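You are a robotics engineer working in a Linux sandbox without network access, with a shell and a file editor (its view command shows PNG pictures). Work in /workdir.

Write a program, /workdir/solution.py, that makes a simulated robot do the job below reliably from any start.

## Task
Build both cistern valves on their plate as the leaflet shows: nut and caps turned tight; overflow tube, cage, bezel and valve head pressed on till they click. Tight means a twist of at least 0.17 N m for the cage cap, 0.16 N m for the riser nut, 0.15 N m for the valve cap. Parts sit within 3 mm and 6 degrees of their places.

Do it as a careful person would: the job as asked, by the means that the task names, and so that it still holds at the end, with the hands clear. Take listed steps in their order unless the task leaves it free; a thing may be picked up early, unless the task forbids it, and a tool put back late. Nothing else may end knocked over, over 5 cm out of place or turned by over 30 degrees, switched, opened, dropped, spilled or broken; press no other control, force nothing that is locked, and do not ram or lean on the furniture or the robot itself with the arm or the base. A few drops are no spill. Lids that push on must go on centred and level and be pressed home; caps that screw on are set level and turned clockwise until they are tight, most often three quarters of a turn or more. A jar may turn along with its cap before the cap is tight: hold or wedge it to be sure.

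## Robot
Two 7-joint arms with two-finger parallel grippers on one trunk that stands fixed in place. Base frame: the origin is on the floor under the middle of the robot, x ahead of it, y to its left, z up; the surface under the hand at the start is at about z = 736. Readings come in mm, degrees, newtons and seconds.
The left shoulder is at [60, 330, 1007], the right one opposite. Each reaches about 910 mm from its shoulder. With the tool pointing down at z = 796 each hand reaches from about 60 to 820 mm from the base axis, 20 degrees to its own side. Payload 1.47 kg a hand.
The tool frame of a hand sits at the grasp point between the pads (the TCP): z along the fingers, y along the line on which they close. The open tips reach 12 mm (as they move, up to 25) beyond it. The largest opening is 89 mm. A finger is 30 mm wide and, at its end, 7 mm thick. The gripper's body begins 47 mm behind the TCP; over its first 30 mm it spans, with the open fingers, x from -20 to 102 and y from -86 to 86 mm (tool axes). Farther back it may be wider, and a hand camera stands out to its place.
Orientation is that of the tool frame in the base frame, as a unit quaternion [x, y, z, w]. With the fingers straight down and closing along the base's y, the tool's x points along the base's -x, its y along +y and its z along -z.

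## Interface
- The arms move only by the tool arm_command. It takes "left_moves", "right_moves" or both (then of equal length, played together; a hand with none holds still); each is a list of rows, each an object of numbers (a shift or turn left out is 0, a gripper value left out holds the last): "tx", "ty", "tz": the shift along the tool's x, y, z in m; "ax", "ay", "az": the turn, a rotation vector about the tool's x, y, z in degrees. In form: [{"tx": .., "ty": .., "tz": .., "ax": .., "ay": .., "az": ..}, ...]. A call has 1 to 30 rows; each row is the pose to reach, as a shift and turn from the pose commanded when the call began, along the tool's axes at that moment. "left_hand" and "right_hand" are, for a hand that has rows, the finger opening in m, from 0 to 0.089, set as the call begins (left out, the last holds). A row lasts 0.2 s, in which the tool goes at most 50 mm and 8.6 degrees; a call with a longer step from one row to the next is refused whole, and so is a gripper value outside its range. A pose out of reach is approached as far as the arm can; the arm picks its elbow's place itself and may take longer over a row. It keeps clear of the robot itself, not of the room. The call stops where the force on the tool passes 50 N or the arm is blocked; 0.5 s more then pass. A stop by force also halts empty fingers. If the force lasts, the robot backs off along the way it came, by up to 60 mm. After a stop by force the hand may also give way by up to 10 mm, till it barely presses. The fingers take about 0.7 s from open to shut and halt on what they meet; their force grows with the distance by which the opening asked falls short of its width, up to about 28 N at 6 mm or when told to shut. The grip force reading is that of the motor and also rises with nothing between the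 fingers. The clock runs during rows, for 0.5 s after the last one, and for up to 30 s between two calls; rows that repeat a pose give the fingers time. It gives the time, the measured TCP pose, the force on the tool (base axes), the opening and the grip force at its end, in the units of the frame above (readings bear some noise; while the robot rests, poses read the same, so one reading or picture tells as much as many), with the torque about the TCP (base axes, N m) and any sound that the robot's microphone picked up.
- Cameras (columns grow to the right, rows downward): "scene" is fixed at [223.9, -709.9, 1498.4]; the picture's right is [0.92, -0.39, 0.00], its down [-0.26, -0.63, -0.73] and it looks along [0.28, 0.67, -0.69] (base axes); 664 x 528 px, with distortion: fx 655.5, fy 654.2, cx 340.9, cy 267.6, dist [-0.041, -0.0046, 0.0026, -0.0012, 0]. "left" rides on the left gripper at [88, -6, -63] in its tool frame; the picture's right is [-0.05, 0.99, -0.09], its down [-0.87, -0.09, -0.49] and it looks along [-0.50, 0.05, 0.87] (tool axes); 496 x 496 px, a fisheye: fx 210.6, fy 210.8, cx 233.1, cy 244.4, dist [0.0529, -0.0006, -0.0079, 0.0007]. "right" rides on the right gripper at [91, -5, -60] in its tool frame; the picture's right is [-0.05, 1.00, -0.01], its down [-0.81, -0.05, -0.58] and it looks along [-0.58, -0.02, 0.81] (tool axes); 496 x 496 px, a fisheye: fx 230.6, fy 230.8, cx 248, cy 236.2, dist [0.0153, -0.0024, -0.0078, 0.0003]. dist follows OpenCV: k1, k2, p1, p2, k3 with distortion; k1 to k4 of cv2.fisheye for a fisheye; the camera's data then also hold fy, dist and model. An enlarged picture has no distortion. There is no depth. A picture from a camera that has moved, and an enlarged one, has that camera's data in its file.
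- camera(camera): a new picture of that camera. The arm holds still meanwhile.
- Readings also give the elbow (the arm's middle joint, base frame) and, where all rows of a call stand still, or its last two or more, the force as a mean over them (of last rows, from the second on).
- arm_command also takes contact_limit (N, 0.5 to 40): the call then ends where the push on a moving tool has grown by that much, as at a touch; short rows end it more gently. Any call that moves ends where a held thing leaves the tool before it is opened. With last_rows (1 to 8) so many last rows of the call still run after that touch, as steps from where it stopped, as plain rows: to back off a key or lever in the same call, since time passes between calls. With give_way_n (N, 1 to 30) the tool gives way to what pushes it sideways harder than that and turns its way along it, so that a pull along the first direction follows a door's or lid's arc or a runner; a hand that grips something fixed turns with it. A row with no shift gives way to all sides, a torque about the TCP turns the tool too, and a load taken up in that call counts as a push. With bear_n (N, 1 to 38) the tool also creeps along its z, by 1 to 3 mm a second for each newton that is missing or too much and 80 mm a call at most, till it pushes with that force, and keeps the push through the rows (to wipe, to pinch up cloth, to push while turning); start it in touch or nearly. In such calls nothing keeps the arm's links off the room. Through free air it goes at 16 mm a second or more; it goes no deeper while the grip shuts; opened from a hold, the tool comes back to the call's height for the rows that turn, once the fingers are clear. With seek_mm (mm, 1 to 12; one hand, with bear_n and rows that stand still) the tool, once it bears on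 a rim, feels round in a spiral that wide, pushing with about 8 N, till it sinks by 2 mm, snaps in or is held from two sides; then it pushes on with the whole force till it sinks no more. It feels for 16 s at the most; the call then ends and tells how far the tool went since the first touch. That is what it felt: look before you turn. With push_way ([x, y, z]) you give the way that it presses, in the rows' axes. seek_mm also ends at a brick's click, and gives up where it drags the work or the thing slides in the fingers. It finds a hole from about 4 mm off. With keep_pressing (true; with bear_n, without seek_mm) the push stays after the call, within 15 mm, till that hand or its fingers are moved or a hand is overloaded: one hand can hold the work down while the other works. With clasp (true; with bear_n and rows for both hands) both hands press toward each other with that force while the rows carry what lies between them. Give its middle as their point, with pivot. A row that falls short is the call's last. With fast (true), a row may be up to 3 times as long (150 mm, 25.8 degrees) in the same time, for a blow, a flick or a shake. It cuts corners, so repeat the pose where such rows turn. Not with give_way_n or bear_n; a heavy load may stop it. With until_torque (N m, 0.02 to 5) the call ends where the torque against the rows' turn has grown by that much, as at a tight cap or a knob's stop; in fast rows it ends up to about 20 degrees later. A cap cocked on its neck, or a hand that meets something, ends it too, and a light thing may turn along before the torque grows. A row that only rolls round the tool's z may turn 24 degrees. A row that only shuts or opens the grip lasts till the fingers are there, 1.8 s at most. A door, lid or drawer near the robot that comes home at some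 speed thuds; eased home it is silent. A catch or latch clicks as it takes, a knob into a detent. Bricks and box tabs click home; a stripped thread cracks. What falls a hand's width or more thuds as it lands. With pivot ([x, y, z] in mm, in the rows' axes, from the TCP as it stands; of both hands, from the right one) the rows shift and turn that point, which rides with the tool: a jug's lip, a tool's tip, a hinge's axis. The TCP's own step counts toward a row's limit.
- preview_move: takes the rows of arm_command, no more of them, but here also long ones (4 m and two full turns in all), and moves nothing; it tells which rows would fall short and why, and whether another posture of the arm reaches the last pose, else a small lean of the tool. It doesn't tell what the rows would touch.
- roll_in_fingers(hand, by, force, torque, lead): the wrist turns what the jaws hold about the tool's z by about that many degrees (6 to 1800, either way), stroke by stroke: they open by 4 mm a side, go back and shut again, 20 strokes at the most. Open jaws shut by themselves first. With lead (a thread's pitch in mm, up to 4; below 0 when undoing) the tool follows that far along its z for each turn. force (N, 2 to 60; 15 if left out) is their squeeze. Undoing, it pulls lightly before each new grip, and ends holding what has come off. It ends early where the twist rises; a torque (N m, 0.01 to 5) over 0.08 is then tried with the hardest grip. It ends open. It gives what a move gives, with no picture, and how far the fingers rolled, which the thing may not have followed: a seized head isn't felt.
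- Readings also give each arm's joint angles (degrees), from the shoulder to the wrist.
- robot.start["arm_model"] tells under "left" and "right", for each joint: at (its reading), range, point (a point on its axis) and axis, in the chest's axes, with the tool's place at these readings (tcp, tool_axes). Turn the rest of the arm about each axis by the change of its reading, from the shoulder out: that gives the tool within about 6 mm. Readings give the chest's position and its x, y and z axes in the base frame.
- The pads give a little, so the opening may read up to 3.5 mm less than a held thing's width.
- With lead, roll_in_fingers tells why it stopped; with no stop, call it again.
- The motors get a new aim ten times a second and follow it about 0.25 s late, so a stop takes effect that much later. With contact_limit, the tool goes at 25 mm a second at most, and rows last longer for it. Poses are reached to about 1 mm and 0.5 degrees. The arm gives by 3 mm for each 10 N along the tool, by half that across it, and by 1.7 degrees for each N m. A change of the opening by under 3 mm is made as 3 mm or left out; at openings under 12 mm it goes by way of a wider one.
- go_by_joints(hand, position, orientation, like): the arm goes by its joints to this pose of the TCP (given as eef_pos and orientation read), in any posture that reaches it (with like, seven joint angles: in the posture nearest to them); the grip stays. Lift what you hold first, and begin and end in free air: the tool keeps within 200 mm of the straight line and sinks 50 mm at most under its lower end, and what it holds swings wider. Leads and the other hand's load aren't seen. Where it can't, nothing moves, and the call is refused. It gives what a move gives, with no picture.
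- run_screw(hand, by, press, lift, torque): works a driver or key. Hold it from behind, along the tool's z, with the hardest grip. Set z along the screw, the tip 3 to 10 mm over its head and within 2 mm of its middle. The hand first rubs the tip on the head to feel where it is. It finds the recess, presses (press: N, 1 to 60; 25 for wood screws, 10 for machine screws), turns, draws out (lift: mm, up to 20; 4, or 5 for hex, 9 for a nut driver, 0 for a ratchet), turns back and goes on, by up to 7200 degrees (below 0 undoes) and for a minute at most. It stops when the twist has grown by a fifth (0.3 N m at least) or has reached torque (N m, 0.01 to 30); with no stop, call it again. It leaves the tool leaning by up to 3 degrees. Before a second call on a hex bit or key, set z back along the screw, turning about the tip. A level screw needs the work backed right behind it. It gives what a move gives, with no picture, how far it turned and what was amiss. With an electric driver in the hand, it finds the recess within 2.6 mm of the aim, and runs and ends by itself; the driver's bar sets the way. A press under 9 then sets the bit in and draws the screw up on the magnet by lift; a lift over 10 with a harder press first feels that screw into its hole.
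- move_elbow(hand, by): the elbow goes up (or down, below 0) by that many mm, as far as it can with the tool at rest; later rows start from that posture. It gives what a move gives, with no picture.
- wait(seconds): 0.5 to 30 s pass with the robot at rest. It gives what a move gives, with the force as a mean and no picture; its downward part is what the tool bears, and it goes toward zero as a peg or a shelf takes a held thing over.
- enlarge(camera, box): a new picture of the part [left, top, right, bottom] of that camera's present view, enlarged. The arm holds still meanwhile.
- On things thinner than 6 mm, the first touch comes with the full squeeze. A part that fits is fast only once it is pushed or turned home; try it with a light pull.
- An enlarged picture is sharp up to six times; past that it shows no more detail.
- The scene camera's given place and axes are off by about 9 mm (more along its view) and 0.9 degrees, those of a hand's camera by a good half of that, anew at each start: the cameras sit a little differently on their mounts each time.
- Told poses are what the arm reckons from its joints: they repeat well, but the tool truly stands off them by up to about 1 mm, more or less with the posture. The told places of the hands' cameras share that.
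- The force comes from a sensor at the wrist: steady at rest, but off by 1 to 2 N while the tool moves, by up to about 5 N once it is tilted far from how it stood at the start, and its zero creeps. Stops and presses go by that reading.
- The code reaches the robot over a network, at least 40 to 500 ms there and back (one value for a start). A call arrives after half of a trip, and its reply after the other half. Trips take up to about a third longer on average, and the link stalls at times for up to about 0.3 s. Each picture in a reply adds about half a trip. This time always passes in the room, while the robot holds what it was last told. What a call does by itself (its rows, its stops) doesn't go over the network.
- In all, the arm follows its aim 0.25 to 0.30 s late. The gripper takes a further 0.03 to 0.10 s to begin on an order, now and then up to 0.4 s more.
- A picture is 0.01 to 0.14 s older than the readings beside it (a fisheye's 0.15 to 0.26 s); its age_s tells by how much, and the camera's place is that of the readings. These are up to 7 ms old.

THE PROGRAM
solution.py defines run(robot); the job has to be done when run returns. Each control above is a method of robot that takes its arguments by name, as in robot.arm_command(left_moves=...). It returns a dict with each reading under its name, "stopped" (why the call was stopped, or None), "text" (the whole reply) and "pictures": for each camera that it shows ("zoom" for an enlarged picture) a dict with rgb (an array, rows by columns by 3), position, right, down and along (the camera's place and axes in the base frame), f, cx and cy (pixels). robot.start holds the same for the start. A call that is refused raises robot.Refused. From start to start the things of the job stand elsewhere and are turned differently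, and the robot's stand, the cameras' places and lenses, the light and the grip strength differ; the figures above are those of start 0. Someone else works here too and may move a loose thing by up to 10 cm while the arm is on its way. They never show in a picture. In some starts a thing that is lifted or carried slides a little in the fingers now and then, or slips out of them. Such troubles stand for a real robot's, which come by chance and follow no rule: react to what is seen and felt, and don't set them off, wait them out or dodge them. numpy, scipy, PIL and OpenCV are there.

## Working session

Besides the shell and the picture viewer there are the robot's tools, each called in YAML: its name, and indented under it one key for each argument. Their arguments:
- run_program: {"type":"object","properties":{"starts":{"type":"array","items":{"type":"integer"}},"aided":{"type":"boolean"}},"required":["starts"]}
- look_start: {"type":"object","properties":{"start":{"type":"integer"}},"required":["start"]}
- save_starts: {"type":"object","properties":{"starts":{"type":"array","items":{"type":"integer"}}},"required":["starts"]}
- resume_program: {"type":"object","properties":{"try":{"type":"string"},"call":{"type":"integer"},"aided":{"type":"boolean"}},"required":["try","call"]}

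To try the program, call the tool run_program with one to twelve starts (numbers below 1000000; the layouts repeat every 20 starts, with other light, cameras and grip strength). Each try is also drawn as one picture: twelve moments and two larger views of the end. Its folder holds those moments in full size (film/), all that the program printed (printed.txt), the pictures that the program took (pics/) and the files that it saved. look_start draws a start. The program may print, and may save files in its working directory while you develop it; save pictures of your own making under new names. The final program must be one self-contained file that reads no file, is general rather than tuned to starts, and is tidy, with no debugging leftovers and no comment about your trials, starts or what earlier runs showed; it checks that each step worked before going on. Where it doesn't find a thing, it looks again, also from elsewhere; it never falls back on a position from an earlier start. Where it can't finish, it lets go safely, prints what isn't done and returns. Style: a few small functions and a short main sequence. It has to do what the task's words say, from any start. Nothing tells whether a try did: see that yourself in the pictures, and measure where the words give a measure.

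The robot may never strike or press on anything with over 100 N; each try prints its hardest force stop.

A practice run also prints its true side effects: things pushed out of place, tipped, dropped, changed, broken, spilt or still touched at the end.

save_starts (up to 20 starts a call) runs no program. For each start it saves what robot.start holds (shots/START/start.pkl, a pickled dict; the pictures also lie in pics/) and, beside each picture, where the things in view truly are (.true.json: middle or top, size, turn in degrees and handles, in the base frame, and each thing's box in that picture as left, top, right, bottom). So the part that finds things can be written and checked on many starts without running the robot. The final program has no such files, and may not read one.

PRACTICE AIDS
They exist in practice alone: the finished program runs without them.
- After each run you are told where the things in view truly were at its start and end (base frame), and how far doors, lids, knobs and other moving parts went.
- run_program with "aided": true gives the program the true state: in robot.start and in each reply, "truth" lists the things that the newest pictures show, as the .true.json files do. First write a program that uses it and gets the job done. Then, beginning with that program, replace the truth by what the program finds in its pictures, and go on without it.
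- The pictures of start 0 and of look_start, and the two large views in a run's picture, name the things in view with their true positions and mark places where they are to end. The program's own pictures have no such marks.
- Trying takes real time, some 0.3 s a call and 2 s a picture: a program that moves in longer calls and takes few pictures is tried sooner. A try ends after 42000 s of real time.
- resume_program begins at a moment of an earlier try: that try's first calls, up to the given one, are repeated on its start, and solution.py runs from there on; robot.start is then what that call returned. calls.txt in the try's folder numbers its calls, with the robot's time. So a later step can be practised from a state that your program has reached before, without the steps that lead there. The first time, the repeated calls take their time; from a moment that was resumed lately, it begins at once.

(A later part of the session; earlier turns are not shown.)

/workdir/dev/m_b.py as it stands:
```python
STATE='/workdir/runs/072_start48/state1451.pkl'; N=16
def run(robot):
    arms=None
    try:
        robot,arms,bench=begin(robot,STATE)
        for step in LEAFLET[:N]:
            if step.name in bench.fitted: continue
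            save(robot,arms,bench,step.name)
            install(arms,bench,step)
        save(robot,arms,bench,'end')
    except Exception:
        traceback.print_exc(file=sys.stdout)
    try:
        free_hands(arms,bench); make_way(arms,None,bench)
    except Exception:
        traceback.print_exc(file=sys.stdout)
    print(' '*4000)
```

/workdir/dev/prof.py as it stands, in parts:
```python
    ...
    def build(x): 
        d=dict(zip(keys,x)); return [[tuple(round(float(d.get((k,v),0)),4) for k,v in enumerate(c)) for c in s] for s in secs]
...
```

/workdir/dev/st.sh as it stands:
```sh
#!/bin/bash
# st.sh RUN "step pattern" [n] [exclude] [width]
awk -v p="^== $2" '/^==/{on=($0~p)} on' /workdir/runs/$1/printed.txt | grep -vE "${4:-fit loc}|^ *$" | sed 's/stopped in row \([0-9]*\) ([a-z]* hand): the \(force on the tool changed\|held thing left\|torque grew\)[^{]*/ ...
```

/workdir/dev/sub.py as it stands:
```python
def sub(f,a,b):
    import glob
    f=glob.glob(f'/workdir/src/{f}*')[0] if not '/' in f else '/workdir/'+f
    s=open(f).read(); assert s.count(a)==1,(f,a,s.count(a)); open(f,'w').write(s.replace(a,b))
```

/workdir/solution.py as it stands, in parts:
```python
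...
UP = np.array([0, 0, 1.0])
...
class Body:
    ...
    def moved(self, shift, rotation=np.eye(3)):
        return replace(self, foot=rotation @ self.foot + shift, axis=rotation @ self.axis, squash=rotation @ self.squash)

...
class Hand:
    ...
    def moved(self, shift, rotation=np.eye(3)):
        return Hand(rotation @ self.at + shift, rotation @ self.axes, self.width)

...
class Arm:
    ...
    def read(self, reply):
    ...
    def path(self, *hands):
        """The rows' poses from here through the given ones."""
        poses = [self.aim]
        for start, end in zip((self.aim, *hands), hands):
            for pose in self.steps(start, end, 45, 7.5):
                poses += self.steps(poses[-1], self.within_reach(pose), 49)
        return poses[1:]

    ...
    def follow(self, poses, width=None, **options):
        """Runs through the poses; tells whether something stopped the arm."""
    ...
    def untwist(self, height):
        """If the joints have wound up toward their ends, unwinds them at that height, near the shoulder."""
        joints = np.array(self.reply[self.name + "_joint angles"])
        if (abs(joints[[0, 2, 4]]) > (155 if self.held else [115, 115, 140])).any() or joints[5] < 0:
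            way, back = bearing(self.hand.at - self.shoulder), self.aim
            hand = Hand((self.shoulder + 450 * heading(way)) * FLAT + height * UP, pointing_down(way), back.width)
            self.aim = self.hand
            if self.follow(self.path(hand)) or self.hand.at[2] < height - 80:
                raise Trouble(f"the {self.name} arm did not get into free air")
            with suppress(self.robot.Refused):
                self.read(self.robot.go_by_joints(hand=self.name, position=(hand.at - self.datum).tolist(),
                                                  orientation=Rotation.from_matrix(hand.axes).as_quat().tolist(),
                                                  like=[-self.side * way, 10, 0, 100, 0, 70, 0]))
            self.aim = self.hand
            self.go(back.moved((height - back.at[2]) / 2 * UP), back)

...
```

```bash
cd /workdir && cat src/7_fit.py src/8_main.py; cat dev/m_a.py; cat dev/hooks.py
```

```text
# ---------------------------------------------------------------- fitting

def lower(arm, hand, end, *careful):
    """Feels down to a height above the hand's pose; tells if it touched.

    Near the careful heights it goes step by step, steering out the arm's wavering and yielding to side forces.
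    """
    rest = arm.force
    while (height := arm.aim.at[2] - hand.at[2]) > end + 0.1:
        goal = max([end] + [min(z + 2.5, height - 0.9) for z in careful if height > z - 3.5])
        push = (arm.force - rest) * FLAT
        give = unit(push) * np.clip(0.4 * norm(push) - 0.25, 0, 0.6)
        hand = hand.moved(give)
        steer = give + 0.7 * (hand.at - arm.hand.at) * FLAT
        if arm.feel(arm.aim.moved(steer + (goal - height) * UP), 3, 3) or arm.force[2] > rest[2] + 2.5:
            return True
    return False


def lowest_way(bench, step, hand, wanted):
    """How near the hand can come to the wanted height above its pose without meeting the step's valve."""
    stack, least = np.vstack([other.skin for other in bench.stack(bench.home(step))]), 0.5 if step.push > 4 else 1.5
    return next((z for z in np.arange(wanted, 100, 0.5) if hand.moved(z * UP).gap(stack) > least), 100)


def put_on(arm, bench, step):
    """Centres the held part over its post and pushes it down as far as the hand can go."""
    home, post = bench.home(step), bench.fitted[step.post]
    rise = entry(bench, home)
    hover = approach(arm, bench, home)[1].moved((rise + 20) * UP)
    views = two_views(arm, bench, post, hover)
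    match, seen = locate(post, views, around(4), (2, 2, 2), 0.4 * (post.height > 80), bench.stack(post))
    print('  measure',post.name,arm.name,'%.2f'%match,(seen.foot-post.foot)@frame(UP,views[0].axes[:,0]))
    if not sees_load(arm):
        raise Trouble(f"the {step.name} has slipped")
    if match < 0.33:
        raise Trouble(f"the {post.name} cannot be made out")
    bench.recentre(seen)
    home, post = bench.home(step), bench.fitted[step.post]
    hand = carried(arm.hand, arm.load, home)
    is_washer = step.name == "cone washer"  # which drags on the inlet while it is squeezed
    low = lowest_way(bench, step, hand, rise - 12 if is_washer else -4)
    arm.go(hand.moved((rise + 4.5) * UP))
    mouth = post.top[2] - home.foot[2] - step.neck * bench.scale
    while lower(arm, hand, low, rise, mouth, step.rest) and not arm.shut:
        height = arm.hand.at[2] - hand.at[2]
        if is_washer or height < step.rest + np.clip((mouth - step.rest) / 2, 2.5, 7):
            arm.press(min(step.push, 28), hand.at[2] + low)
            break
        if height < low + 3:
            break
        if not arm.seek():
            raise Trouble(f"the {step.name} does not go on")
        hand = hand.moved((arm.aim.at - hand.at) * FLAT)
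    if arm.shut:
        raise Trouble(f"the {step.name} has slipped")
    print(' put_on',step.name,arm.load.foot-home.foot,'low',low,'rise %.1f'%rise)
    release(arm, 30 + step.hold)
    if is_washer:
        push_on_top(arm, bench, step, home.moved(rise * UP))


def inspect(arm, bench, step, lead=-0.1):
    """Where on its valve the part now sits; its outline must have that lead over the edges that it would hide."""
    home, post = bench.home(step), bench.fitted[step.post]
    home = home.moved((home.middle - post.top)[2] * post.axis * FLAT)
    rise = entry(bench, home) + 2
    span = np.clip(120 - home.height, 10, rise)
    view = arm.look(home.moved(span / 2 * UP), 6 + span / 3)
    match, seen = locate(home, [view], np.outer(np.arange(-3, rise, 0.5), post.axis), (1, 1, 3), 2, bench.stack(home))
    hidden = fit(post, [view], (1, 1, 1), 0, [Stencil(seen), *bench.stack(post)])[0]
    print(' after %.2f col %.1f'%(match,view.off_colour(seen, bench.stack(home))),seen.foot-home.foot,arm.name,step.name,'hid %.2f'%hidden)
    if match - 0.03 * view.off_colour(seen, bench.stack(home)) ** 2 < max(0.2, hidden + lead):
        raise Trouble(f"the {step.name} is not on its valve")
    return replace(home, foot=home.foot * FLAT + seen.foot * UP)


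def push_on_top(arm, bench, step, body):
    """Presses a part down with the fingertips on its rim, crosswise to how they were, which levels a cocked one."""
    rim = body.scale * body.shape.corner[body.shape.corner[:, 1] == body.shape.height, 0]
    width, points = 2 * rim.min() - 3 if step.clicks else rim.min() + rim.max() + 0.5, bench.beside(body)
    hands = [Hand(body.top, pointing_down(angle), width).back(fingertip(width)) for angle in range(0, 360, 15)]
    hand = easiest(arm, hands, points, arm.hand.axes[:, 1])
    low = lowest_way(bench, step, hand, bench.home(step).foot[2] - body.foot[2] - 4)
    travel(arm, bench, hand.moved(10 * UP))
    if lower(arm, hand, low, 0, low + 4):
        arm.press(step.push + 4, hand.at[2] + low)
    arm.feel(arm.aim.moved(4 * UP), 8, 2)
    arm.grip(2 * body.radius + 10)
    arm.go(hand.moved((40 + max(0, entry(bench, body) - body.height)) * UP))


def push_cage(arm, bench):
    """Presses the cage down by its sides, when its top is covered."""
    cage = bench.fitted["valve cage"]
    hands = [grip_on(cage, 0.5 * cage.height, angle, 55, (0, 0, 12)).opened(14) for angle in range(0, 360, 10)]
    hand = easiest(arm, hands, bench.obstacles(cage.name))
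    travel(arm, bench, hand.back(50))
    arm.feel(hand, 4, 4)
    arm.take_hold(cage.middle, hand.width - 14)
    arm.press(36, hand.at[2] - 7)
    arm.grip(hand.width)
    arm.go(hand.back(50))


def steady(arms, bench, cap):
    """Grips the valve head from the side, as the riser would turn with the cap; gives the arm that does."""
    head = bench.fitted["valve head"]
    arm = min(arms, key=lambda arm: arm.side * (bench.fitted["seat"].foot - head.foot)[1])
    hands = [grip_on(head, 0.9 * head.height, -angle * arm.side, 90, (0, 0, 7)).opened(16) for angle in (70, 80, 90)]
    hand = easiest(arm, hands, bench.beside(cap))
    make_way(arms, arm, bench)
    travel(arm, bench, hand.back(45))
    match, seen = locate(head, [arm.look(head)], around(4) @ hand.axes.T, (1, 0.1, 1), 0, [cap, *bench.stack(head)])
    print(' steady',match,seen.foot-head.foot,arm.reply[arm.name+'_joint angles'])
    if match < 0.3 or arm.feel(hand.moved((seen.foot - head.foot) * [1, 1, 0.5]), 5, 4):
        raise Trouble("the valve head cannot be held")
    arm.take_hold(seen.middle, hand.width - 16)
    return arm


def strokes(arms, bench, step):
    """The longest easy clockwise stroke on a cap or nut: (arm, the hand's first pose, degrees)."""
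    body, points, options = bench.home(step), bench.obstacles(step.name), []
    points = points[norm(points - body.middle) < 350]
    overhang = entry(bench, body) - body.height  # of the post, which the leaning hand has to reach past
    for arm, lean in itertools.product(arms, (0, 30, 35, 40, 47, 55)):
        depth = min(13, 100 - overhang) if lean else step.hold * body.scale - 1
        hands = [grip_on(body, depth, angle, lean) for angle in range(360, 0, -10)]
        costs = np.array(2 * [effort(arm, hand.opened(10), points) for hand in hands])
        slacks = 2 * [arm.slack(hand) for hand in hands]  # the wrist may flip over in a leaning stroke, which costs reach
        for i, n in itertools.product(range(36), range(3, 19)):
            extra = 80 + lean / 2 + 100 * (slacks[i] < 50 or slacks[i + n] < 175) if lean else 0
            options.append((costs[i:i + n + 1].max() / 2 + 600 / n + extra, arm, hands[i], 10 * n))
    cost, *choice = min(options, key=first)
    if cost == np.inf:
        raise Trouble(f"no way to turn the {body.name}")
    return choice


def turned(hand, centre, start, end):
    """Poses that turn the hand clockwise, between two angles, down the thread through the centre."""
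    angles = np.linspace(start, end, int(abs(end - start) / 8.2) + 2)[1:]
    return [hand.moved(-centre).moved(centre - PITCH * angle / 360 * UP, turn(-angle * UP)) for angle in angles]


def dry_stroke(arm, start, centre, stroke):
    """Turns the open hand through the stroke and back; gives how its readings drift with the angle."""
    angles, readings = np.linspace(0, stroke, stroke // 25 + 2), [arm.wrench(centre)]
    for begin, end in zip(angles, angles[1:]):
        arm.follow(turned(start, centre, begin, end))
        readings.append(arm.wrench(centre))
    arm.follow(turned(start, centre, stroke, 0) + [start])
    return make_interp_spline(angles, readings - readings[0], 1)


def wind(arm, centre, stroke, torque, rest, drift):
    """Turns what the fingers hold through a stroke, or until the twist is past the torque: (degrees, whether tight).

    The hand bears down and shifts with any side force, which could lever the valve out of its snap fit.
    Friction builds up along a stroke, so a twist that is only a little past the torque counts only early in it.
    """
    done = firm = slow = 0
    felt, clicks = arm.wrench(centre) - rest, arm.clicks
    while done < stroke and firm < 10 and arm.clicks == clicks and not arm.fell_short:
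        shift = 0.2 * (felt[:3] - 8 * UP)
        hand, centre = arm.aim.moved(shift), centre + shift
        stopped = arm.follow(turned(hand, centre, 0, 2 if slow else min(24, stroke - done)), until_torque=0.13 + slow / 5)
        done += wrap(bearing(hand.axes[:, 1]) - bearing(arm.aim.axes[:, 1])) + 1e-3
        felt = arm.wrench(centre) - rest - drift(done)
        firm += (felt[3] > torque + 0.05) + 10 * (felt[3] > torque + 0.2)
        slow = 5 if stopped else max(slow - 1, felt[3] > torque - 0.05)
        print(' %.0f:%.2f(%.0f,%.0f)'%(done,felt[3],norm(felt[:2]),felt[2]),end='')
    print()
    return done, felt[3] > torque + 0.2 or firm >= 10 and done < 60


def screw(arms, bench, step, body):
    """Turns a cap or nut down, stroke by stroke, until it is tight."""
    arm, last, stroke = strokes(arms, bench, step)
    print(' strokes',arm.name,arm.attitude(last),stroke)
    make_way(arms, arm, bench)
    start, clicks = last.opened(10).moved(body.foot - bench.home(step).foot), arm.clicks
    travel(arm, bench, start.moved(20 * UP))
    arm.feel(start, 3, 4)
    match, seen = locate(body, [arm.look(body)], around(3), (1.5, 1, 1), 0, bench.stack(body))
    centre = (seen if match > 0.35 else body).middle
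    start = start.moved((centre - body.middle) * FLAT)
    drift = dry_stroke(arm, start, centre, stroke)
    for _ in range(3000 // stroke + 2):
        if norm(arm.aim.at - start.at) > 2:
            raise Trouble(f"the {arm.name} hand did not get to the {step.name}")
        rest = arm.wrench(centre)
        centre = arm.take_hold(centre, last.width)
        done, tight = wind(arm, centre, stroke, step.torque, rest, drift)
        arm.follow([replace(arm.aim, at=arm.hand.at)])
        arm.grip(start.width)
        if arm.clicks < clicks:
            raise Trouble("a snap fit came loose")
        if tight:
            return arm.go(arm.aim.moved(40 * UP))
        start = start.moved(-min(PITCH * done / 360, start.at[2] - last.at[2]) * UP)
        arm.follow(turned(start, centre, done, 0) + [start])
    raise Trouble(f"the {step.name} does not get tight")


def tighten(arms, bench, step, body):
    """Screws a cap or nut tight, with the other hand's help where it takes that."""
    if step.post != "valve head":
        return screw(arms, bench, step, body)
    holder = steady(arms, bench, body)
    bench.hands = [holder.hand]
    try:
        return screw([arm for arm in arms if arm is not holder], bench, step, body)
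    finally:
        bench.hands = []
        holder.grip(holder.hand.width + 16)
        holder.go(holder.aim.back(120))


# ---------------------------------------------------------------- the job

def visit(arms, bench, step, anew=False):
    """Has a hand over the part's place, if need be anew from another side; gives its arm."""
    home = bench.home(step)
    for arm in arms * (not anew):
        if norm((arm.hand.at - home.foot) * FLAT) < 25 and arm.hand.axes[2, 2] < -0.99 and arm.hand.width > 2 * home.radius:
            return arm
    arm = nearest(arms, home)
    place = home.foot + (max(entry(bench, home), home.height + step.rest) + 50) * UP
    hands = [Hand(place, pointing_down(angle), 2 * home.radius + 10) for angle in range(0, 360, 15)]
    make_way(arms, arm, bench)
    travel(arm, bench, easiest(arm, hands, bench.beside(home), arm.hand.axes[:, 1] * anew))
    return arm


def make_click(arms, bench, step):
    """Presses on the snap fits of the step's valve in turn while a click is missing, or was undone by a pop."""
    stack = [body.name for body in bench.stack(bench.home(step))]
    below = [other for other in LEAFLET if other.clicks and other.name in stack]
    for suspect in 3 * ([step] * step.clicks + (below[1:] or below)):
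        if sum(arm.clicks for arm in arms) >= bench.clicks + step.clicks:
            return
        arm = visit(arms, bench, step)
        if suspect.name == "valve cage" and suspect is not step:
            push_cage(arm, bench)
        else:
            push_on_top(arm, bench, suspect, bench.home(suspect).moved(suspect.rest * UP))
    if sum(arm.clicks for arm in arms) < bench.clicks + step.clicks:
        print(f"A click is missing at the {step.name}.")


def settle(arms, bench, step):
    """Sees how the part sits on its valve, and presses or turns it home."""
    home = bench.home(step)
    body = inspect(visit(arms, bench, step), bench, step)
    for _ in range(0 if step.clicks or step.torque else 3):
        if body.foot[2] > home.foot[2] + 2.5:
            push_on_top(visit(arms, bench, step), bench, step, body)
            body = inspect(visit(arms, bench, step), bench, step)
    if body.foot[2] < home.foot[2] + step.rest + 5:
        make_click(arms, bench, step)
        if step.torque:
            tighten(arms, bench, step, body)
    return body if body.foot[2] < home.foot[2] + 2.5 and not step.torque else inspect(visit(arms, bench, step), bench, step)


def free_hands(arms, bench):
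    """Opens the hands; one that carries a part sets it down first."""
    for arm in arms:
        if arm.gripping and not arm.held:
            arm.grip(arm.hand.width + 16)
        elif arm.held and (sees_load(arm) or arm.gripping):
            set_down(arm, bench, arm)
        arm.held = None


def find_again(arms, bench, step, tries):
    """After a mishap, looks for the part on its valve and on the table."""
    home, taken = bench.home(step), step.name not in bench.loose
    last = bench.loose.get(step.name) or arms[0].load or arms[1].load or home
    free_hands(arms, bench)
    if taken and step.name in bench.loose:
        return
    if norm((last.foot - home.foot) * FLAT) < 25 or step.name in bench.fallen and tries > 2:
        with suppress(Trouble):
            inspect(visit(arms, bench, step, anew=True), bench, step, -0.1 if last is home else 0.4 - tries / 10)
            bench.loose.pop(step.name, None)
            return
    look_for(arms, bench, step.name, last.middle)


def install(arms, bench, step):
    """Gets one part from the table to its place, with several tries."""
    for tries in range(7):
        try:
            if tries:
                find_again(arms, bench, step, tries)
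            if step.name in bench.loose:
                put_on(fetch(arms, bench, step), bench, step)
            body, home = settle(arms, bench, step), bench.home(step)
            if body.foot[2] < home.foot[2] + 5:
                bench.fitted[step.name], bench.clicks = home, sum(arm.clicks for arm in arms)
                return
            print(f"The {step.name} sits too high.")
            if not step.torque or body.foot[2] > home.foot[2] + step.rest + 5:
                bench.loose[step.name] = body
                put_on(fetch(arms, bench, step), bench, step)
        except (Trouble, arms[0].robot.Refused) as trouble:
            print(f"At the {step.name}: {trouble}.")
    raise Trouble(f"the {step.name} could not be fitted")


def run(robot):
    arms, bench = [Arm(robot, "left"), Arm(robot, "right")], Bench()
    try:
        get_ready(arms, bench)
        for step in LEAFLET:
            install(arms, bench, step)
    except (Trouble, robot.Refused) as trouble:
        print(f"Stopped: {trouble}. Not fitted:", ", ".join(s.name for s in LEAFLET if s.name not in bench.fitted))
    with suppress(Trouble, robot.Refused):
        free_hands(arms, bench)
        make_way(arms, None, bench)
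STATE=None; N=19
def run(robot):
    arms=None
    try:
        robot,arms,bench=begin(robot,STATE)
        for step in LEAFLET[:N]:
            if step.name in bench.fitted: continue
            save(robot,arms,bench,step.name)
            install(arms,bench,step)
        save(robot,arms,bench,'end')
    except Exception:
        traceback.print_exc(file=sys.stdout)
    try:
        free_hands(arms,bench); make_way(arms,None,bench)
    except Exception:
        traceback.print_exc(file=sys.stdout)
    print(' '*4000)

# ======================= dev hooks
import pickle, time, traceback, io, sys
np.set_printoptions(precision=2,suppress=True,linewidth=200)
class Spy:
    def __init__(s,robot,n=0): s.r=robot; s.start=robot.start; s.Refused=robot.Refused; s.n=n; s.clock=0; s.loud=s.quiet=False
    def __getattr__(s,name):
        f=getattr(s.r,name)
        def call(**kw):
            r=f(**kw); s.n+=1; s.clock=r.get('clock',s.clock); s.last=r
            if name=='go_by_joints': print('  #%d untwist'%s.n,kw['hand'],r[kw['hand']+'_joint angles'],r['stopped'])
            if 'out of reach' in r.get('text',''): print('  #%d'%s.n,[l[:5]+l[57:] for l in r['text'].split('\n') if 'out of reach' in l],r['left_joint angles' if 'left_moves' in kw else 'right_joint angles'])
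            if name in('arm_command','roll_in_fingers','wait') and (r['stopped'] or r.get('heard') or not s.quiet and not any(f.name in('screw','release') for f in traceback.extract_stack())):
                a=kw.get('hand') or ('left' if 'left_moves' in kw else 'right' if 'right_moves' in kw else s.a); s.a=a
                o={k:(round(v,4) if isinstance(v,float) else v) for k,v in kw.items() if not k.endswith('_moves') and k not in('pivot','push_way')}
                extra={k:v for k,v in r.items() if not k.startswith(('left','right','chest','stopped')) and k not in('text','pictures','clock','truth','stops so far')}
                if extra or s.loud or (o and 'contact_limit' not in o and len(kw.get(a+'_moves',[]))<2) or r['stopped'] or 'sound' in r['text']:
                    extra={k:v for k,v in r.items() if not k.startswith(('left','right','chest')) and k not in('text','pictures','clock','truth','stops so far') and not k.startswith('stopped')}
                    print(f'  #{s.n} {s.clock:.0f}s',name[:4],a[0],o,len(kw.get(a+'_moves',[])),r[a+'_eef_pos'],'F',r[a+'_force'],'M',r[a+'_moment'],'w',r[a+'_grip_width'],r[a+'_grip_force'],(r['stopped'] or '')[:75],extra or '')
            return r
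        return call
class Rec:
    def append(s,o):
        with open('rec.seq','ab') as h: Pk(h).dump(o)
REC=Rec(); CLS={c.__name__:c for c in (Body,Hand,View,Bench,Step,Stencil)}
class Pk(pickle.Pickler):
    def persistent_id(s,o): return o.__name__ if isinstance(o,type) and o.__name__ in CLS else None
class Unpk(pickle.Unpickler):
    def persistent_load(s,n): return CLS[n]
def dump(o,f):
    with open(f,'wb') as h: Pk(h).dump(o)
def undump(f): return Unpk(open(f,'rb')).load()
def bs(b): return f'{b.name} {b.foot} ax{np.degrees(b.axis[:2]) if b.upright else b.axis} s{b.scale:.3f}'
def wrapf(owner,name,after):
    g=owner if isinstance(owner,dict) else None
    f=g[name] if g else getattr(owner,name)
    def w(*a,**k):
        r=f(*a,**k); after(r,*a,**k); return r
    if g: g[name]=w
    else: setattr(owner,name,w)
def _enl(v,arm,*a):
    v.n=arm.robot.n; REC.append(('view',v.n,replace(v,image=cv2.imencode('.png',arm.robot.last['pictures']['zoom']['rgb'])[1]),arm.name,arm.robot.last.get('truth')))
def _ov(v,arm,level): v.n=-arm.robot.n; REC.append(('mosaic',v.n,level))
def _fit(r,body,views,*a,**k):
    if all(v.n>0 for v in views):
        REC.append(('fit',[v.n for v in views],body,r,a,k))
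        if sys._getframe(2).f_code.co_name not in('locate','measure'): print('  fit',[v.n for v in views],f'{r[0]:.2f}',bs(r[1]))
def _stock(r,bench,views,*a,**k):
    REC.append(('stock',[v.n for v in views],dict(bench.__dict__,loose=dict(bench.loose),fitted=dict(bench.fitted))))
    print('stock',len(bench.loose),'level %.1f scale %.3f'%(bench.level,bench.scale),'; '.join(f'{b.name} {b.middle.round()}' for b in bench.loose.values()))
def hook():
    G=globals()
    wrapf(Arm,'enlarge',_enl); wrapf(Arm,'overview',_ov); wrapf(G,'fit',_fit); wrapf(Bench,'take_stock',_stock)
    _p=Arm.press
    def press(arm,*a):
        z=[]; f=arm.follow
        def fo(*a,**k):
            r=f(*a,**k); z.append('%.1f:%.0f(%.0f,%.0f)%s'%(arm.hand.at[2]%100,arm.force[2],*((arm.strain-S)@O)[:2],arm.reply.get('heard',''))); REC.append(('press',arm.robot.n,arm.name,p,a,(arm.aim.at-arm.hand.at)@O,(arm.hand.at-p)@O,(arm.force-F)@O,(arm.strain-S)@O)); return r
        arm.follow=fo; p=arm.hand.at; S=arm.strain; F=arm.force; O=frame(UP,p-arm.shoulder)
        try: return _p(arm,*a)
        finally: del arm.follow; print('  press #%d'%arm.robot.n,np.array(a),' '.join(z),'drift',(arm.hand.at-p)[:2])
    Arm.press=press
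    _l=lower
    def low(arm,hand,*a):
        z=[]; f=arm.follow; F=arm.force
        def fo(*a,**k):
            r=f(*a,**k); e=arm.hand.at-hand.at; z.append('%.1f<%.1f>%.0f(%.0f)'%(e[2],norm(e[:2]),(arm.force-F)[2],norm((arm.force-F)[:2]))); return r
        arm.follow=fo
        try: return _l(arm,hand,*a)
        finally: del arm.follow; print('  lower #%d'%arm.robot.n,np.array(a),' '.join(z).replace('-0(','0(').replace('0(0)',''),'end',((arm.hand.at-hand.at)@hand.axes)[:2])
    G['lower']=low
    wrapf(G,'locate',lambda r,b,vs,*a:(REC.append(('locate',[v.n for v in vs],b,r,a)),print('  fit loc',[v.n for v in vs],'%.2f'%r[0],bs(r[1]),r[1].foot-b.foot)))
    wrapf(G,'calibrate',lambda r,arm,*a:print('cal',arm.name,arm.mount,bs(r)))
    wrapf(G,'inspect',lambda r,arm,bench,step,*a:tru(arm.robot,bench,step.name))
    wrapf(G,'choose_spot',lambda r,arm,*a:print(' spot',r.at,arm.attitude(r)))
    wrapf(Arm,'seek',lambda r,arm:print('  seek',r,arm.hand.at))
    wrapf(G,'feel_table',lambda r,arm,b:print('datum',arm.name,arm.datum,arm.hand.at))
    wrapf(G,'choose_grip',lambda r,arms,*a:print(' grip',r[0].name,r[1].at,r[0].attitude(r[1]),'w %.1f'%r[1].width,r[2]))
    wrapf(G,'sees_load',lambda r,arm,*a:print('  held',arm.held.foot,np.degrees(arm.held.axis[:2]),[((arm.load.middle-x['centre']).round(1).tolist(),x.get('tilt')) for x in arm.robot.last.get('truth') or [] if x['name']==arm.held.name],'q',arm.reply[arm.name+'_joint angles']))
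def save(robot,arms,bench,tag):
    dump((robot.n,[{k:v for k,v in a.__dict__.items() if k not in('robot','reply')} for a in arms],bench),f'state{robot.n}.pkl')
    print(f'== {tag} at call {robot.n}, {robot.clock:.0f}s',flush=True)
def begin(robot,state=None):
    hook(); robot=Spy(robot)
    if state is None:
        arms,bench=[Arm(robot,'left'),Arm(robot,'right')],Bench(); get_ready(arms,bench)
    else:
        robot.n,ds,bench=undump(state); arms=[]; bench.hands=[]; bench.__dict__={**Bench().__dict__,**bench.__dict__}
        r=robot.start if 'left_eef_pos' in robot.start and 'right_eef_pos' in robot.start else None
        if r is None: robot.a='left'; r=robot.wait(seconds=.5)
        for d in ds:
            a=Arm.__new__(Arm); a.__dict__.update(d); a.robot=robot; a.read(r); arms.append(a)
    return robot,arms,bench

def tru(robot,bench,name):
    for x in robot.last.get('truth') or []:
        if x['name']==name: print(' TRUE',name,x['centre'],'yaw',x.get('yaw'),'tilt',x.get('tilt'),'levels',(np.array(x['foot_top_z'])-bench.level)/bench.scale-10)
```

```bash
cd /workdir && python - <<'E'
exec(open('/workdir/dev/sub.py').read())
sub('3_','''            if self.follow(self.path(hand)) or self.hand.at[2] < height - 80:
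''','''            if self.follow(self.path(hand)) or self.follow(self.path(self.aim.moved((height - self.aim.at[2]) * UP))):
''')
E
cat > build.sh <<'E'
#!/bin/bash
# build.sh [dev main file]
cd /workdir
if [ -n "$1" ]; then cat src/[0-9]_*.py dev/hooks.py "$@" > solution.py
else cat src/[0-9]_*.py | grep -v "^ *print('\|^ *print()$" > solution.py; fi
python -c "import runpy; runpy.run_path('/workdir/solution.py')" && wc -l solution.py
E
ls runs/080_start70/*.pkl | tr '\n' ' '
sed "s#STATE=None; N=19#STATE='/workdir/runs/080_start70/state1026.pkl'; N=12#" dev/m_a.py > dev/m_b.py && ./build.sh dev/m_b.py
```

```text
runs/080_start70/state1026.pkl runs/080_start70/state129.pkl runs/080_start70/state195.pkl runs/080_start70/state251.pkl runs/080_start70/state317.pkl runs/080_start70/state393.pkl runs/080_start70/state440.pkl runs/080_start70/state484.pkl runs/080_start70/state849.pkl runs/080_start70/state894.pkl runs/080_start70/state935.pkl runs/080_start70/state983.pkl 1781 solution.py
```

resume_program:
  try: "080_start70"
  call: 1026
  aided: true

```text
start 70: the program ran to its end; ended at 1953 s after 275 calls; force stops 0; side effects: none; picture: runs/081_start70/film.png
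truly, at the start (base frame, mm): outlet seal middle [563.0, 167.0, 742.0], turned 16.0 degrees; half flush float middle [370.0, -270.0, 746.0], turned -14.0 degrees; float spacer middle [404.0, 110.0, 742.0], turned -101.0 degrees; full flush float middle [354.0, -52.0, 742.0], turned -44.0 degrees; ring button middle [300.0, -243.0, 745.0], turned -81.0 degrees; centre button middle [248.0, -513.0, 747.0], turned 99.0 degrees; cone washer middle [427.0, 31.0, 738.0], turned -43.0 degrees; grit filter middle [523.0, -202.0, 744.0], turned -166.0 degrees; riser pipe middle [248.0, -281.0, 778.0], turned -99.0 degrees; float stop middle [318.0, 106.0, 740.0], turned -136.0 degrees; fill float middle [268.0, -386.0, 754.0], turned 114.0 degrees; diaphragm middle [561.0, -481.0, 741.0], turned -126.0 degrees; overflow tube middle [376.0, 282.0, 750.0], turned 138.0 degrees; valve cage middle [709.0, 197.0, 766.0], turned 41.0 degrees; cage cap middle [607.0, -36.0, 746.0], turned 145.0 degrees; button bezel middle [324.0, -139.0, 748.0], turned -134.0 degrees
truly, at the end (base frame, mm): outlet seal middle [470.0, -62.0, 759.0], turned -91.0 degrees; half flush float middle [470.0, -62.0, 797.0], turned 16.0 degrees; float spacer middle [469.0, -62.0, 817.0], turned -116.0 degrees; full flush float middle [470.0, -63.0, 834.0], turned -37.0 degrees; ring button middle [300.0, -243.0, 745.0], turned -81.0 degrees; centre button middle [248.0, -513.0, 747.0], turned 99.0 degrees; cone washer middle [459.0, -185.0, 766.0], turned -4.0 degrees; grit filter middle [458.0, -185.0, 799.0], turned -173.0 degrees; riser pipe middle [458.0, -185.0, 814.0], turned -99.0 degrees; float stop middle [458.0, -185.0, 784.0], turned -152.0 degrees; fill float middle [458.0, -184.0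, 810.0], turned -141.0 degrees; diaphragm middle [561.0, -481.0, 741.0], turned -126.0 degrees; overflow tube middle [470.0, -62.0, 807.0], turned 30.0 degrees; valve cage middle [470.0, -63.0, 810.0], turned -111.0 degrees; cage cap middle [607.0, -36.0, 746.0], turned 145.0 degrees; button bezel middle [324.0, -139.0, 748.0], turned -134.0 degrees
```

```bash
cd /workdir && dev/st.sh 081_start70 "valve cage" 60 | cut -c1-220 | grep -v "LOAD\|held\|close\|measure" | head -50; grep -c "leant\|blocked" runs/081_start70/printed.txt
```

```text
== valve cage at call 1026 0s
 grip left [721.81 212.21 780.31] [-5.26 -8.14 52.92] w 49.0 22
 #1037 1541s arm_ l {'left_hand': 0.0} 1 [723.4 211.4 773.9] F [-0.9 -0.1 -0.3] M [-0.02 -0.11 -0.01] w 48.0 28.2 
 spot [404.33 119.11 780.22] [1.74 9.25 -83.86]
 #1044 1562s arm_ l {'contact_limit': 3} 19 [404.2 119.0 774.2] F [-1.1 0.0 0.1] M [0.03 -0.13 -0.02] w 48.0 27.5 row14 force on the tool changed 
 grip right [397.48 110.03 776.51] [42.17 -21.37 9.92] w 49.0 22
 #1056 untwist right [49.9 -4.8 1.7 98.3 0.0 86.5 -0.2] None
 #1062 1606s arm_ r {'right_hand': 0.0} 1 [397.8 109.3 770.5] F [0.5 1.9 1.5] M [-0.09 0.02 -0.01] w 48.8 28.0 
 spot [374.6 110.41 827.23] [17.19 52.78 -72.62]
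 #1065 ['right: row 9 (row 9: joint 1 at its end (1 is at the shoulder); short by 1.0 mm and 7.0 degrees)'] [175.4 -75.3 -88.4 93.5 113.7 -58.3 -124.7]
 #1066 ['right: row 1 (row 1: joint 1 at its end (1 is at the shoulder); short by 34.0 mm and 5.0 degrees)'] [175.2 -72.8 -89.7 93.6 116.0 -57.3 -125.4]
 #1067 ['right: row 1 (row 1: joint 1 at its end (1 is at the shoulder); short by 25.0 mm and 0.0 degrees)'] [175.4 -70.5 -89.7 92.3 118.6 -57.7 -126.0]
 #1068 ['right: row 1 (row 1: joint 1 at its end (1 is at the shoulder); short by 23.0 mm and 0.0 degrees)'] [175.4 -69.0 -89.6 91.2 120.6 -58.1 -127.0]
At the valve cage: the right arm did not get where it should.
 spot [412.07 150.69 827.25] [55.34 3.17 -140.45]
 #1071 ['right: row 11 (row 11: joint 1 at its end (1 is at the shoulder); short by 11.0 mm and 6.0 degrees)'] [175.1 -53.0 -89.1 90.2 130.7 -61.7 -76.2]
 #1072 ['right: row 1 (row 1: joint 1 at its end (1 is at the shoulder); short by 36.0 mm and 0.0 degrees)'] [175.3 -52.9 -88.5 89.1 131.0 -62.8 -76.5]
 #1076 1637s arm_ r {'contact_limit': 3} 19 [412.5 150.2 821.9] F [1.0 1.4 -0.3] M [-0.06 0.13 0.17] w 48.8 27.6 row13 force on the tool changed 
 grip left [412.16 162.04 833.85] [0. -0. -4.5] w 49.0 22
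 #1080 ['right: row 3 (row 3: joint 6 7 at its end (1 is at the shoulder); short by 16.0 mm and 0.0 degrees)'] [140.2 -29.1 -163.5 56.6 172.1 -94.8 -175.0]
 #1081 ['right: row 1 (row 1: joint 6 7 at its end (1 is at the shoulder); short by 12.0 mm and 0.0 degrees)'] [139.9 -28.5 -163.1 57.2 172.0 -94.5 -174.9]
 #1097 1676s arm_ l {'left_hand': 0.0} 1 [412.0 161.8 827.6] F [-0.8 0.0 -0.4] M [0.01 -0.11 -0.02] w 48.0 27.9 
 #1123 1711s arm_ l {'contact_limit': 3} 1 [470.1 -63.1 851.6] F [-0.7 -0.3 -0.2] M [0.03 -0.04 -0.03] w 48.0 27.9 row1 force on the tool changed 
 lower #1123 [-4. 105.75 7.4 2.] 108.4<1.0> 107.5<0.3> 106.0<0.2> 106.1<0.2> 104.8<0.3> 103.7<0.2>0(1) 102.5<0.7>0(1) 102.4<0.1> 10.2<0.7> 8.6<0.6> 8.4<0.4>0(1) 7.4<0.2>0(1) 5.9<0.1>0(1) 5.7<0.2>0(1) 5.5<0.2> end [-0.2 0
 press #1126 [6. 854.88] 57.8:3(-0,0) 57.8:6(-0,1) 57.9:0(0,0) drift [-0.2 -0.3]
 #1129 1718s arm_ l {'contact_limit': 2} 7 [470.7 -63.9 851.5] F [-1.4 0.3 -0.2] M [0.04 0.01 -0.02] w 48.0 27.7 row5 force on the tool changed 
 press #1133 [6. 854.88] 57.7:3(-1,0) 57.6:6(-2,1) 57.5:9(-2,0) 57.7:0(0,0) drift [-0.3 0.]
 #1136 1727s arm_ l {'contact_limit': 2} 6 [470.1 -62.9 851.5] F [-0.6 -0.4 -0.2] M [0.02 -0.1 -0.02] w 48.0 27.4 row5 force on the tool changed 
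 press #1140 [6. 854.88] 57.7:3(-1,1) 57.7:5(1,-0) 57.6:9(1,-0) 57.7:0(-0,0) drift [-0.2 0.]
 #1143 1735s arm_ l {'contact_limit': 2} 6 [470.6 -62.9 851.5] F [-1.7 -0.7 -0.1] M [-0.04 -0.04 -0.02] w 48.0 27.7 row5 force on the tool changed 
 press #1147 [6. 854.88] 57.7:3(-0,-1) 57.7:6(0,-1) 57.6:9(1,-0) 57.9:0(1,0) drift [-0.1 0.4]
 #1150 1744s arm_ l {'contact_limit': 2} 6 [469.8 -62.6 851.3] F [-0.4 -0.5 0.0] M [0.01 -0.12 -0.02] w 48.0 27.4 row5 force on the tool changed 
 press #1154 [6. 854.88] 57.6:3(1,1) 57.6:6(0,-0) 57.5:8(1,0) 57.6:0(0,0) drift [-0.2 -0.1]
 #1157 1752s arm_ l {'contact_limit': 2} 6 [470.3 -62.5 851.7] F [-0.9 -1.0 0.2] M [-0.05 -0.03 -0.02] w 48.0 28.0 row5 force on the tool changed 
 press #1161 [6. 854.88] 57.9:3(1,-1) 57.9:6(1,-1) 57.8:9(1,-1) 58.0:1(-0,-1) drift [-0.1 0.]
 #1164 1760s arm_ l {'contact_limit': 2} 6 [469.6 -63.5 851.5] F [-0.2 -0.2 0.1] M [0.08 -0.06 -0.01] w 48.0 27.8 row4 force on the tool changed 
 press #1168 [6. 854.88] 57.8:4(-1,0) 57.8:5(1,1) 57.7:9(0,1) 57.8:0(-0,0) drift [-0.2 0.2]
 #1171 1769s arm_ l {'contact_limit': 2} 7 [471.4 -64.5 851.9] F [-2.5 1.6 0.7] M [0.14 0.06 -0.03] w 48.0 27.8 row4 force on the tool changed 
 press #1174 [6. 854.88] 57.9:3(-1,0) 57.8:7(-2,1) 58.0:3(-1,0) drift [-0.3 0.]
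 #1177 1776s arm_ l {'contact_limit': 2} 6 [469.1 -62.2 851.7] F [0.1 -0.6 0.5] M [-0.05 -0.03 -0.03] w 48.0 27.7 row4 force on the tool changed 
 press #1181 [6. 854.88] 57.9:3(1,0) 57.8:6(1,-0) 57.8:9(1,-1) 58.0:1(0,-0) drift [0. -0.1]
 #1183 1784s arm_ l {'contact_limit': 3} 4 [470.1 -62.4 854.0] F [-1.2 -1.1 -0.1] M [-0.12 0.07 -0.01] w 48.0 28.1 row4 force on the tool changed 
 #1184 1785s arm_ l {'contact_limit': 2} 6 [469.8 -62.2 851.7] F [-1.4 -1.5 -0.2] M [-0.08 0.01 -0.03] w 48.0 27.7 row5 force on the tool changed 
0
```

```bash
cd /workdir && ./build.sh && python -m pyflakes solution.py; grep -n "print" solution.py; cat src/1_parts.py
```

```text
1655 solution.py
1581:        print(f"A click is missing at the {step.name}.")
1636:            print(f"The {step.name} sits too high.")
1641:            print(f"At the {step.name}: {trouble}.")
1652:        print(f"Stopped: {trouble}. Not fitted:", ", ".join(s.name for s in LEAFLET if s.name not in bench.fitted))
"""Builds the fill valve and the flush valve on their plate, in the leaflet's order.

Every part is a body of revolution. It is found, and later measured in the hand, by fitting its
outline to the edges in the hand cameras' pictures. Units: mm, degrees, newtons, base frame.
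"""
import itertools
from contextlib import suppress
from dataclasses import dataclass, replace

import cv2
import numpy as np
from scipy import ndimage
from scipy.interpolate import make_interp_spline
from scipy.spatial import ConvexHull, cKDTree
from scipy.spatial.transform import Rotation

UP = np.array([0, 0, 1.0])
FLAT = np.array([1, 1, 0.0])


class Trouble(Exception):
    """A step did not go as it should."""


# ---------------------------------------------------------------- geometry

def norm(v):
    return np.linalg.norm(v, axis=-1)


def unit(v):
    return v / np.maximum(norm(v), 1e-9)[..., None]


def turn(vector):
    return Rotation.from_rotvec(vector, degrees=True).as_matrix()


def turn_vector(matrix):
    return Rotation.from_matrix(matrix).as_rotvec(degrees=True)


def swing(a, b):
    """The shortest turn from direction a to direction b, as a vector."""
    axis = np.cross(a, b)
    return unit(axis) * np.degrees(np.arctan2(norm(axis), a @ b))


def heading(angle):
    return np.array([np.cos(np.radians(angle)), np.sin(np.radians(angle)), 0])


def bearing(v):
    return np.degrees(np.arctan2(v[1], v[0]))


def wrap(angle, period=360):
    return (angle + period / 2) % period - period / 2


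def frame(z, x):
    y = unit(np.cross(z, x))
    return np.array([np.cross(y, unit(z)), y, unit(z)]).T


def grid(xs, ys, zs):
    return np.stack(np.meshgrid(xs, ys, zs, indexing="ij"), -1).reshape(-1, 3)


# ---------------------------------------------------------------- the parts

class Shape:
    """A body of revolution, from closed sections of (radius, height[, chamfer]) corners.

    Apart from its outline, it may have places that it rests on when lying, and ones to keep clear of.
    """

    def __init__(self, *sections, rests_on=(), keep_clear=()):
        loops = []
        for section in sections:
            points = np.array([corner[:2] for corner in section], float)
            loop = []
            for a, b, c, corner in zip(np.roll(points, 1, 0), points, np.roll(points, -1, 0), section):
                loop += [b + corner[2] * unit(end - b) for end in (a, c)] if corner[2:] else [b]
            loops.append(np.array(loop))
        self.corner = np.vstack(loops)
        self.side = np.vstack([np.roll(loop, -1, 0) - loop for loop in loops])
        self.normal = unit(self.side)[:, ::-1] * [1, -1]
        self.last_normal = unit(np.vstack([loop - np.roll(loop, 1, 0) for loop in loops]))[:, ::-1] * [1, -1]
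        self.radius, self.height = self.corner.max(0)
        self.hull = ConvexHull([*self.corner, *rests_on])
        self.skin = np.array([r * heading(angle) + z * UP
                              for r, z in (*self.along_sides(np.ceil(norm(self.side) / 6))[1], *keep_clear)
                              for angle in np.linspace(0, 360, int(r) + 2)[1:]])
        self.symmetric = cKDTree(self.corner).query(abs(self.corner - [0, self.height]))[0].max() < 1.8

    def along_sides(self, counts):
        counts = counts.astype(int)
        side = np.repeat(np.arange(len(counts)), counts)
        share = np.concatenate([(np.arange(n) + 0.5) / max(n, 1) for n in counts])
        return side, self.corner[side] + share[:, None] * self.side[side]

    def radius_between(self, low, high):
        ends = np.sort([self.corner[:, 1], self.corner[:, 1] + self.side[:, 1]], 0)
        return self.corner[(ends[1] > low) & (ends[0] < high), 0].max()

    def hides(self, points, eye):
        """Which lines of sight from the points to the eye pass through the shape."""
        ray, start = unit(eye - points)[:, None], points[:, None]
        (r0, z0), (dr, dz) = self.corner.T, self.side.T
        dz = np.where(abs(dz) < 0.01, 0.01, dz)
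        r, dr = r0 + dr / dz * (start[..., 2] - z0), dr / dz * ray[..., 2]
        a = (ray * ray) @ FLAT - dr * dr + 1e-12
        b = (ray * start) @ FLAT - r * dr
        square = b * b - a * ((start * start) @ FLAT - r * r)
        way = (np.sqrt(abs(square)) * np.array([1, -1])[:, None, None] - b) / a
        share = (start[..., 2] + way * ray[..., 2] - z0) / dz
        return ((square > 0) & (way > 0.3) & (share > 0) & (share < 1)).any((0, 2))

    def outline(self, distance, height, count):
        """Points and tangents of the edges seen from (distance, 0, height), and which are contours."""
        angle = np.arange(count) * 2 * np.pi / count
        cos, sin = np.cos(angle), np.sin(angle)
        r, z = self.corner.T[..., None]
        one, other = [n[:, :1] * (distance * cos - r) + n[:, 1:] * (height - z) > 0
                      for n in (self.normal, self.last_normal)]
        i, j = np.nonzero((one | other) & (r > 0))
        edges = [np.c_[r[i, 0] * cos[j], r[i, 0] * sin[j], z[i, 0], -sin[j], cos[j], 0 * j, (one ^ other)[i, j]]]
        i, at = self.along_sides(np.where(self.normal[:, 0] > 0.3, norm(self.side) * count / 120, 0))
        (r, z), (dr, dz) = at.T, unit(self.side[i]).T
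        cos = (r + dr / dz * (height - z)) / max(distance, 1e-6)
        for sin in np.sqrt(abs(1 - cos * cos)) * [[1], [-1]]:
            edges.append(np.c_[r * cos, r * sin, z, dr * cos, dr * sin, dz, r > 0][abs(cos) < 1])
        edges = np.vstack(edges)
        edges = edges[~self.hides(edges[:, :3], np.array([distance, 0, height]))]
        return edges[:, :3], edges[:, 3:6], edges[:, 6] > 0


def ring(inner, outer, height, chamfer=0.8):
    return Shape([(inner, 0, chamfer), (outer, 0, chamfer), (outer, height), (inner, height)])


SHAPES = {
    "seat": Shape([(30, 6), (30, 0), (35.7, 0), (35.7, 8), (32.55, 8), (32.55, 16.15, 1.3), (28.5, 16.15, 1.8),
                   (28.5, 6.15), (19.18, 6.15)]),
    "outlet": Shape([(0, 6), (19.18, 6.15), (0, 6.15)]),
    "inlet": Shape([(0, 0), (15.2, 0), (15.2, 18.1), (8.7, 18.1), (8.7, 56.6), (6.5, 56.6), (6.5, 18), (0, 18)]),
    "cone washer": Shape([(9.25, 0, 0.6), (14.4, 0), (14.4, 5.5), (13.15, 7.55), (9.25, 7.55)]),
    "outlet seal": Shape([(11.1, 0), (27.75, 0, 1.2), (27.75, 3.7), (14.25, 3.7), (14.25, 17.1), (11.1, 17.1, 0.85)]),
    "grit filter": Shape([(0, 0), (5.55, 0, 0.9), (5.55, 11.4), (8.05, 11.4, 0.5), (8.05, 20.8), (6.5, 20.8),
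                          (0, 20.8)]),
    "overflow tube": Shape([(7, 0), (10.55, 0, 0.7), (10.55, 11.8), (13.5, 11.8), (13.5, 23), (18.3, 23, 0.4),
                            (18.3, 26.5), (13.5, 26.5), (13.5, 103.9, 1), (11.5, 103.9), (11.5, 14), (7, 14)]),
    "riser pipe": Shape([(9.15, 0, 0.85), (14.8, 0), (14.8, 3.15), (12.3, 3.15), (12.3, 90, 0.75), (9.15, 90)]),
    "half flush float": ring(14, 21.15, 25),
    "riser nut": Shape([(15.75, 0, 0.8), (19.55, 0), (19.55, 22.7, 0.9), (12.8, 22.7), (12.8, 19.6), (15.75, 19.6)]),
    "float spacer": ring(14, 17.3, 17.1),
    "float stop": ring(13.05, 16.5, 13.3),
    "full flush float": ring(14, 21.15, 17.1),
    "fill float": ring(13, 25.95, 40, 1.45),
    "valve cage": Shape([(32.6, 0, 0.6), (35.6, 0), (35.6, 10.5), (32.6, 10.5)],
                        [(22.45, 37.1), (25, 37.1), (25, 98.5), (20.85, 107.5), (20.85, 117.3), (18.3, 117.3),
                         (18.3, 102.5), (22.45, 98)], rests_on=[(45.5, 5)], keep_clear=[(53, 0), (53, 10)]),
    "valve head": Shape([(12.7, 0, 0.85), (15.85, 0), (15.85, 12.6), (18.2, 14.6), (18.2, 28.7, 0.6),
                         (15.2, 28.7, 0.5), (15.2, 18.6), (0, 18.6), (0, 13.2), (12.7, 13.2)]),
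    "cage cap": Shape([(21.5, 0, 0.9), (24.95, 0), (24.95, 14.5), (13.5, 14.5), (13.5, 23.95, 0.8), (7.95, 23.95),
                       (7.95, 11.1), (21.5, 11.1)]),
    "diaphragm": Shape([(0, 0), (14.45, 0, 1.2), (14.45, 4), (6.15, 4), (6.15, 15.2), (0, 15.2)]),
    "button bezel": Shape([(14.7, 0), (17.35, 0), (17.35, 9.3), (23.2, 11.5), (23.2, 27.2), (23.75, 27.2),
                           (23.75, 28.7), (20.5, 28.7), (20.5, 13.2), (0, 13.2), (0, 9.5), (14.7, 9.5)]),
    "valve cap": Shape([(18.75, 0, 0.8), (21.95, 0), (21.95, 17.1, 1.2), (0, 17.1), (0, 14.5), (18.75, 14.5)]),
    "ring button": ring(11.15, 19.2, 22.8),
    "centre button": Shape([(0, 0), (10.55, 0, 0.8), (10.55, 26.3, 1.3), (0, 26.3)]),
}
TINTS = {  # log red/green and log blue/green against the plate; the other parts are white, grey or black
    "outlet seal": (0.9, -0.15), "grit filter": (-0.27, -0.33), "half flush float": (-0.17, 0.33),
    "float spacer": (0.3, -1.15), "float stop": (0.6, -0.6), "full flush float": (-0.34, -0.5),
    "fill float": (-0.43, -0.07), "diaphragm": (0.9, -0.2), "valve cap": (-0.44, 0.48), "ring button": (0.17, -0.16),
}
RUBBER = {"cone washer": (3.3, 4.9), "outlet seal": (3, 12)}  # by how much the fingers may squeeze them
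PITCH = 2  # of the threads


@dataclass(frozen=True)
class Step:
    """One part's turn in the leaflet."""
    name: str
    post: str  # what it is centred on
    level: float  # its lower face above the plate, once home
    hold: float  # how far below its top the fingertips reach
    rest: float = 0  # how far above home it stops by itself
    push: float = 4  # N that it may take to go home
    clicks: bool = False
    torque: float = 0  # N m, if it screws on
    neck: float = 0  # how far up inside it the bore narrows to its post


LEAFLET = [
    Step("cone washer", "inlet", 19, 6.5, 0, 10),
    Step("outlet seal", "outlet", 7, 12.5, 10, 22),
    Step("grit filter", "inlet", 45.6, 7.5, 7, 36),
    Step("overflow tube", "outlet seal", 12.6, 30, 5, 42, clicks=True),
    Step("riser pipe", "inlet", 26.6, 30),
    Step("half flush float", "overflow tube", 41, 9),
    Step("riser nut", "riser pipe", 10.6, 7, 13, torque=0.16, neck=19.6),
    Step("float spacer", "overflow tube", 66.2, 13),
    Step("float stop", "riser pipe", 33.7, 6),
    Step("full flush float", "overflow tube", 83.3, 13),
    Step("fill float", "riser pipe", 47.4, 25),
    Step("valve cage", "seat", 8.6, 45, 2, 42, clicks=True),
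    Step("valve head", "riser pipe", 102.4, 16, 10.5, 42, clicks=True),
    Step("cage cap", "valve cage", 115.4, 15, 4, torque=0.17),
    Step("diaphragm", "valve head", 121.6, 5.5),
    Step("button bezel", "cage cap", 130.5, 16, 2.5, 42, clicks=True),
    Step("valve cap", "valve head", 123.4, 6.5, 4, torque=0.15),
    Step("ring button", "button bezel", 143.8, 6),
    Step("centre button", "ring button", 143.8, 6),
]


@dataclass(frozen=True)
class Body:
    """A part at a place: the middle of its lower face, the way to its top, and the kit's size."""
    name: str
    foot: np.ndarray
    axis: np.ndarray
    scale: float
    squash: tuple = (0, 0, 0)  # which way, and by what share, the fingers flatten it

    @property
    def shape(self):
        return SHAPES[self.name]

    @property
    def height(self):
        return self.shape.height * self.scale

    @property
    def radius(self):
        return self.shape.radius * self.scale

    @property
    def middle(self):
        return self.foot + self.axis * self.height / 2

    @property
    def top(self):
        return self.foot + self.axis * self.height

    @property
    def lowest(self):
        return self.foot[2] + self.scale * (self.shape.hull.points @ [-norm(self.axis[:2]), self.axis[2]]).min()

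    @property
    def upright(self):
        return self.axis[2] > 0.9

    @property
    def rights_itself(self):
        """Whether it would fall back on its lower face if let go on the table."""
        return self.axis[2] > np.cos(np.radians(48 * self.radius / self.height))

    @property
    def standing(self):
        return abs(self.axis[2]) > 0.9

    @property
    def reversed(self):
        return self.spun(180 * (heading(0) if self.standing else UP))

    @property
    def axes(self):
        return frame(self.axis, np.array([0.7, 0.3, 0.65]))

    @property
    def skin(self):
        return self.foot + self.scale * self.shape.skin @ self.axes.T

    def moved(self, shift, rotation=np.eye(3)):
        return replace(self, foot=rotation @ self.foot + shift, axis=rotation @ self.axis, squash=rotation @ self.squash)

    def spun(self, vector):
        return self.moved(-self.middle).moved(self.middle, turn(vector))

    def lowered_to(self, level):
        return self.moved((level - self.lowest) * UP)

    def hides(self, points, eye):
        own = self.axes / self.scale
        return self.shape.hides((points - self.foot) @ own, (eye - self.foot) @ own)

    def outline(self, eye, count):
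        axes = frame(self.axis, eye - self.foot + 1e-6)
        distance, _, height = (eye - self.foot) @ axes / self.scale
        points, tangents, contour = self.shape.outline(distance, height, count)
        axes = axes - np.outer(self.squash, unit(np.array(self.squash)) @ axes)
        return self.foot + self.scale * points @ axes.T, tangents @ axes.T, contour


@dataclass(frozen=True)
class Stencil:
    """Hides all that the body doesn't."""
    body: Body

    def hides(self, points, eye):
        return ~self.body.hides(points, eye)


def lying(name, scale, angles):
    """The part at rest on its side, with its middle over the origin and its top toward each of the angles."""
    shape = SHAPES[name]
    hull, weight = shape.hull, [0, shape.skin[:, 2].mean()]
    for (across, along, offset), ends in zip(hull.equations, hull.points[hull.simplices]):
        if across > 0.5 and np.prod((ends - weight) @ [-along, across]) < 0:
            for axis in (across * heading(angle) - along * UP for angle in angles):
                yield Body(name, -scale * (offset * UP + axis * FLAT * shape.height / 2), axis, scale)
python3.13: No module named pyflakes
```

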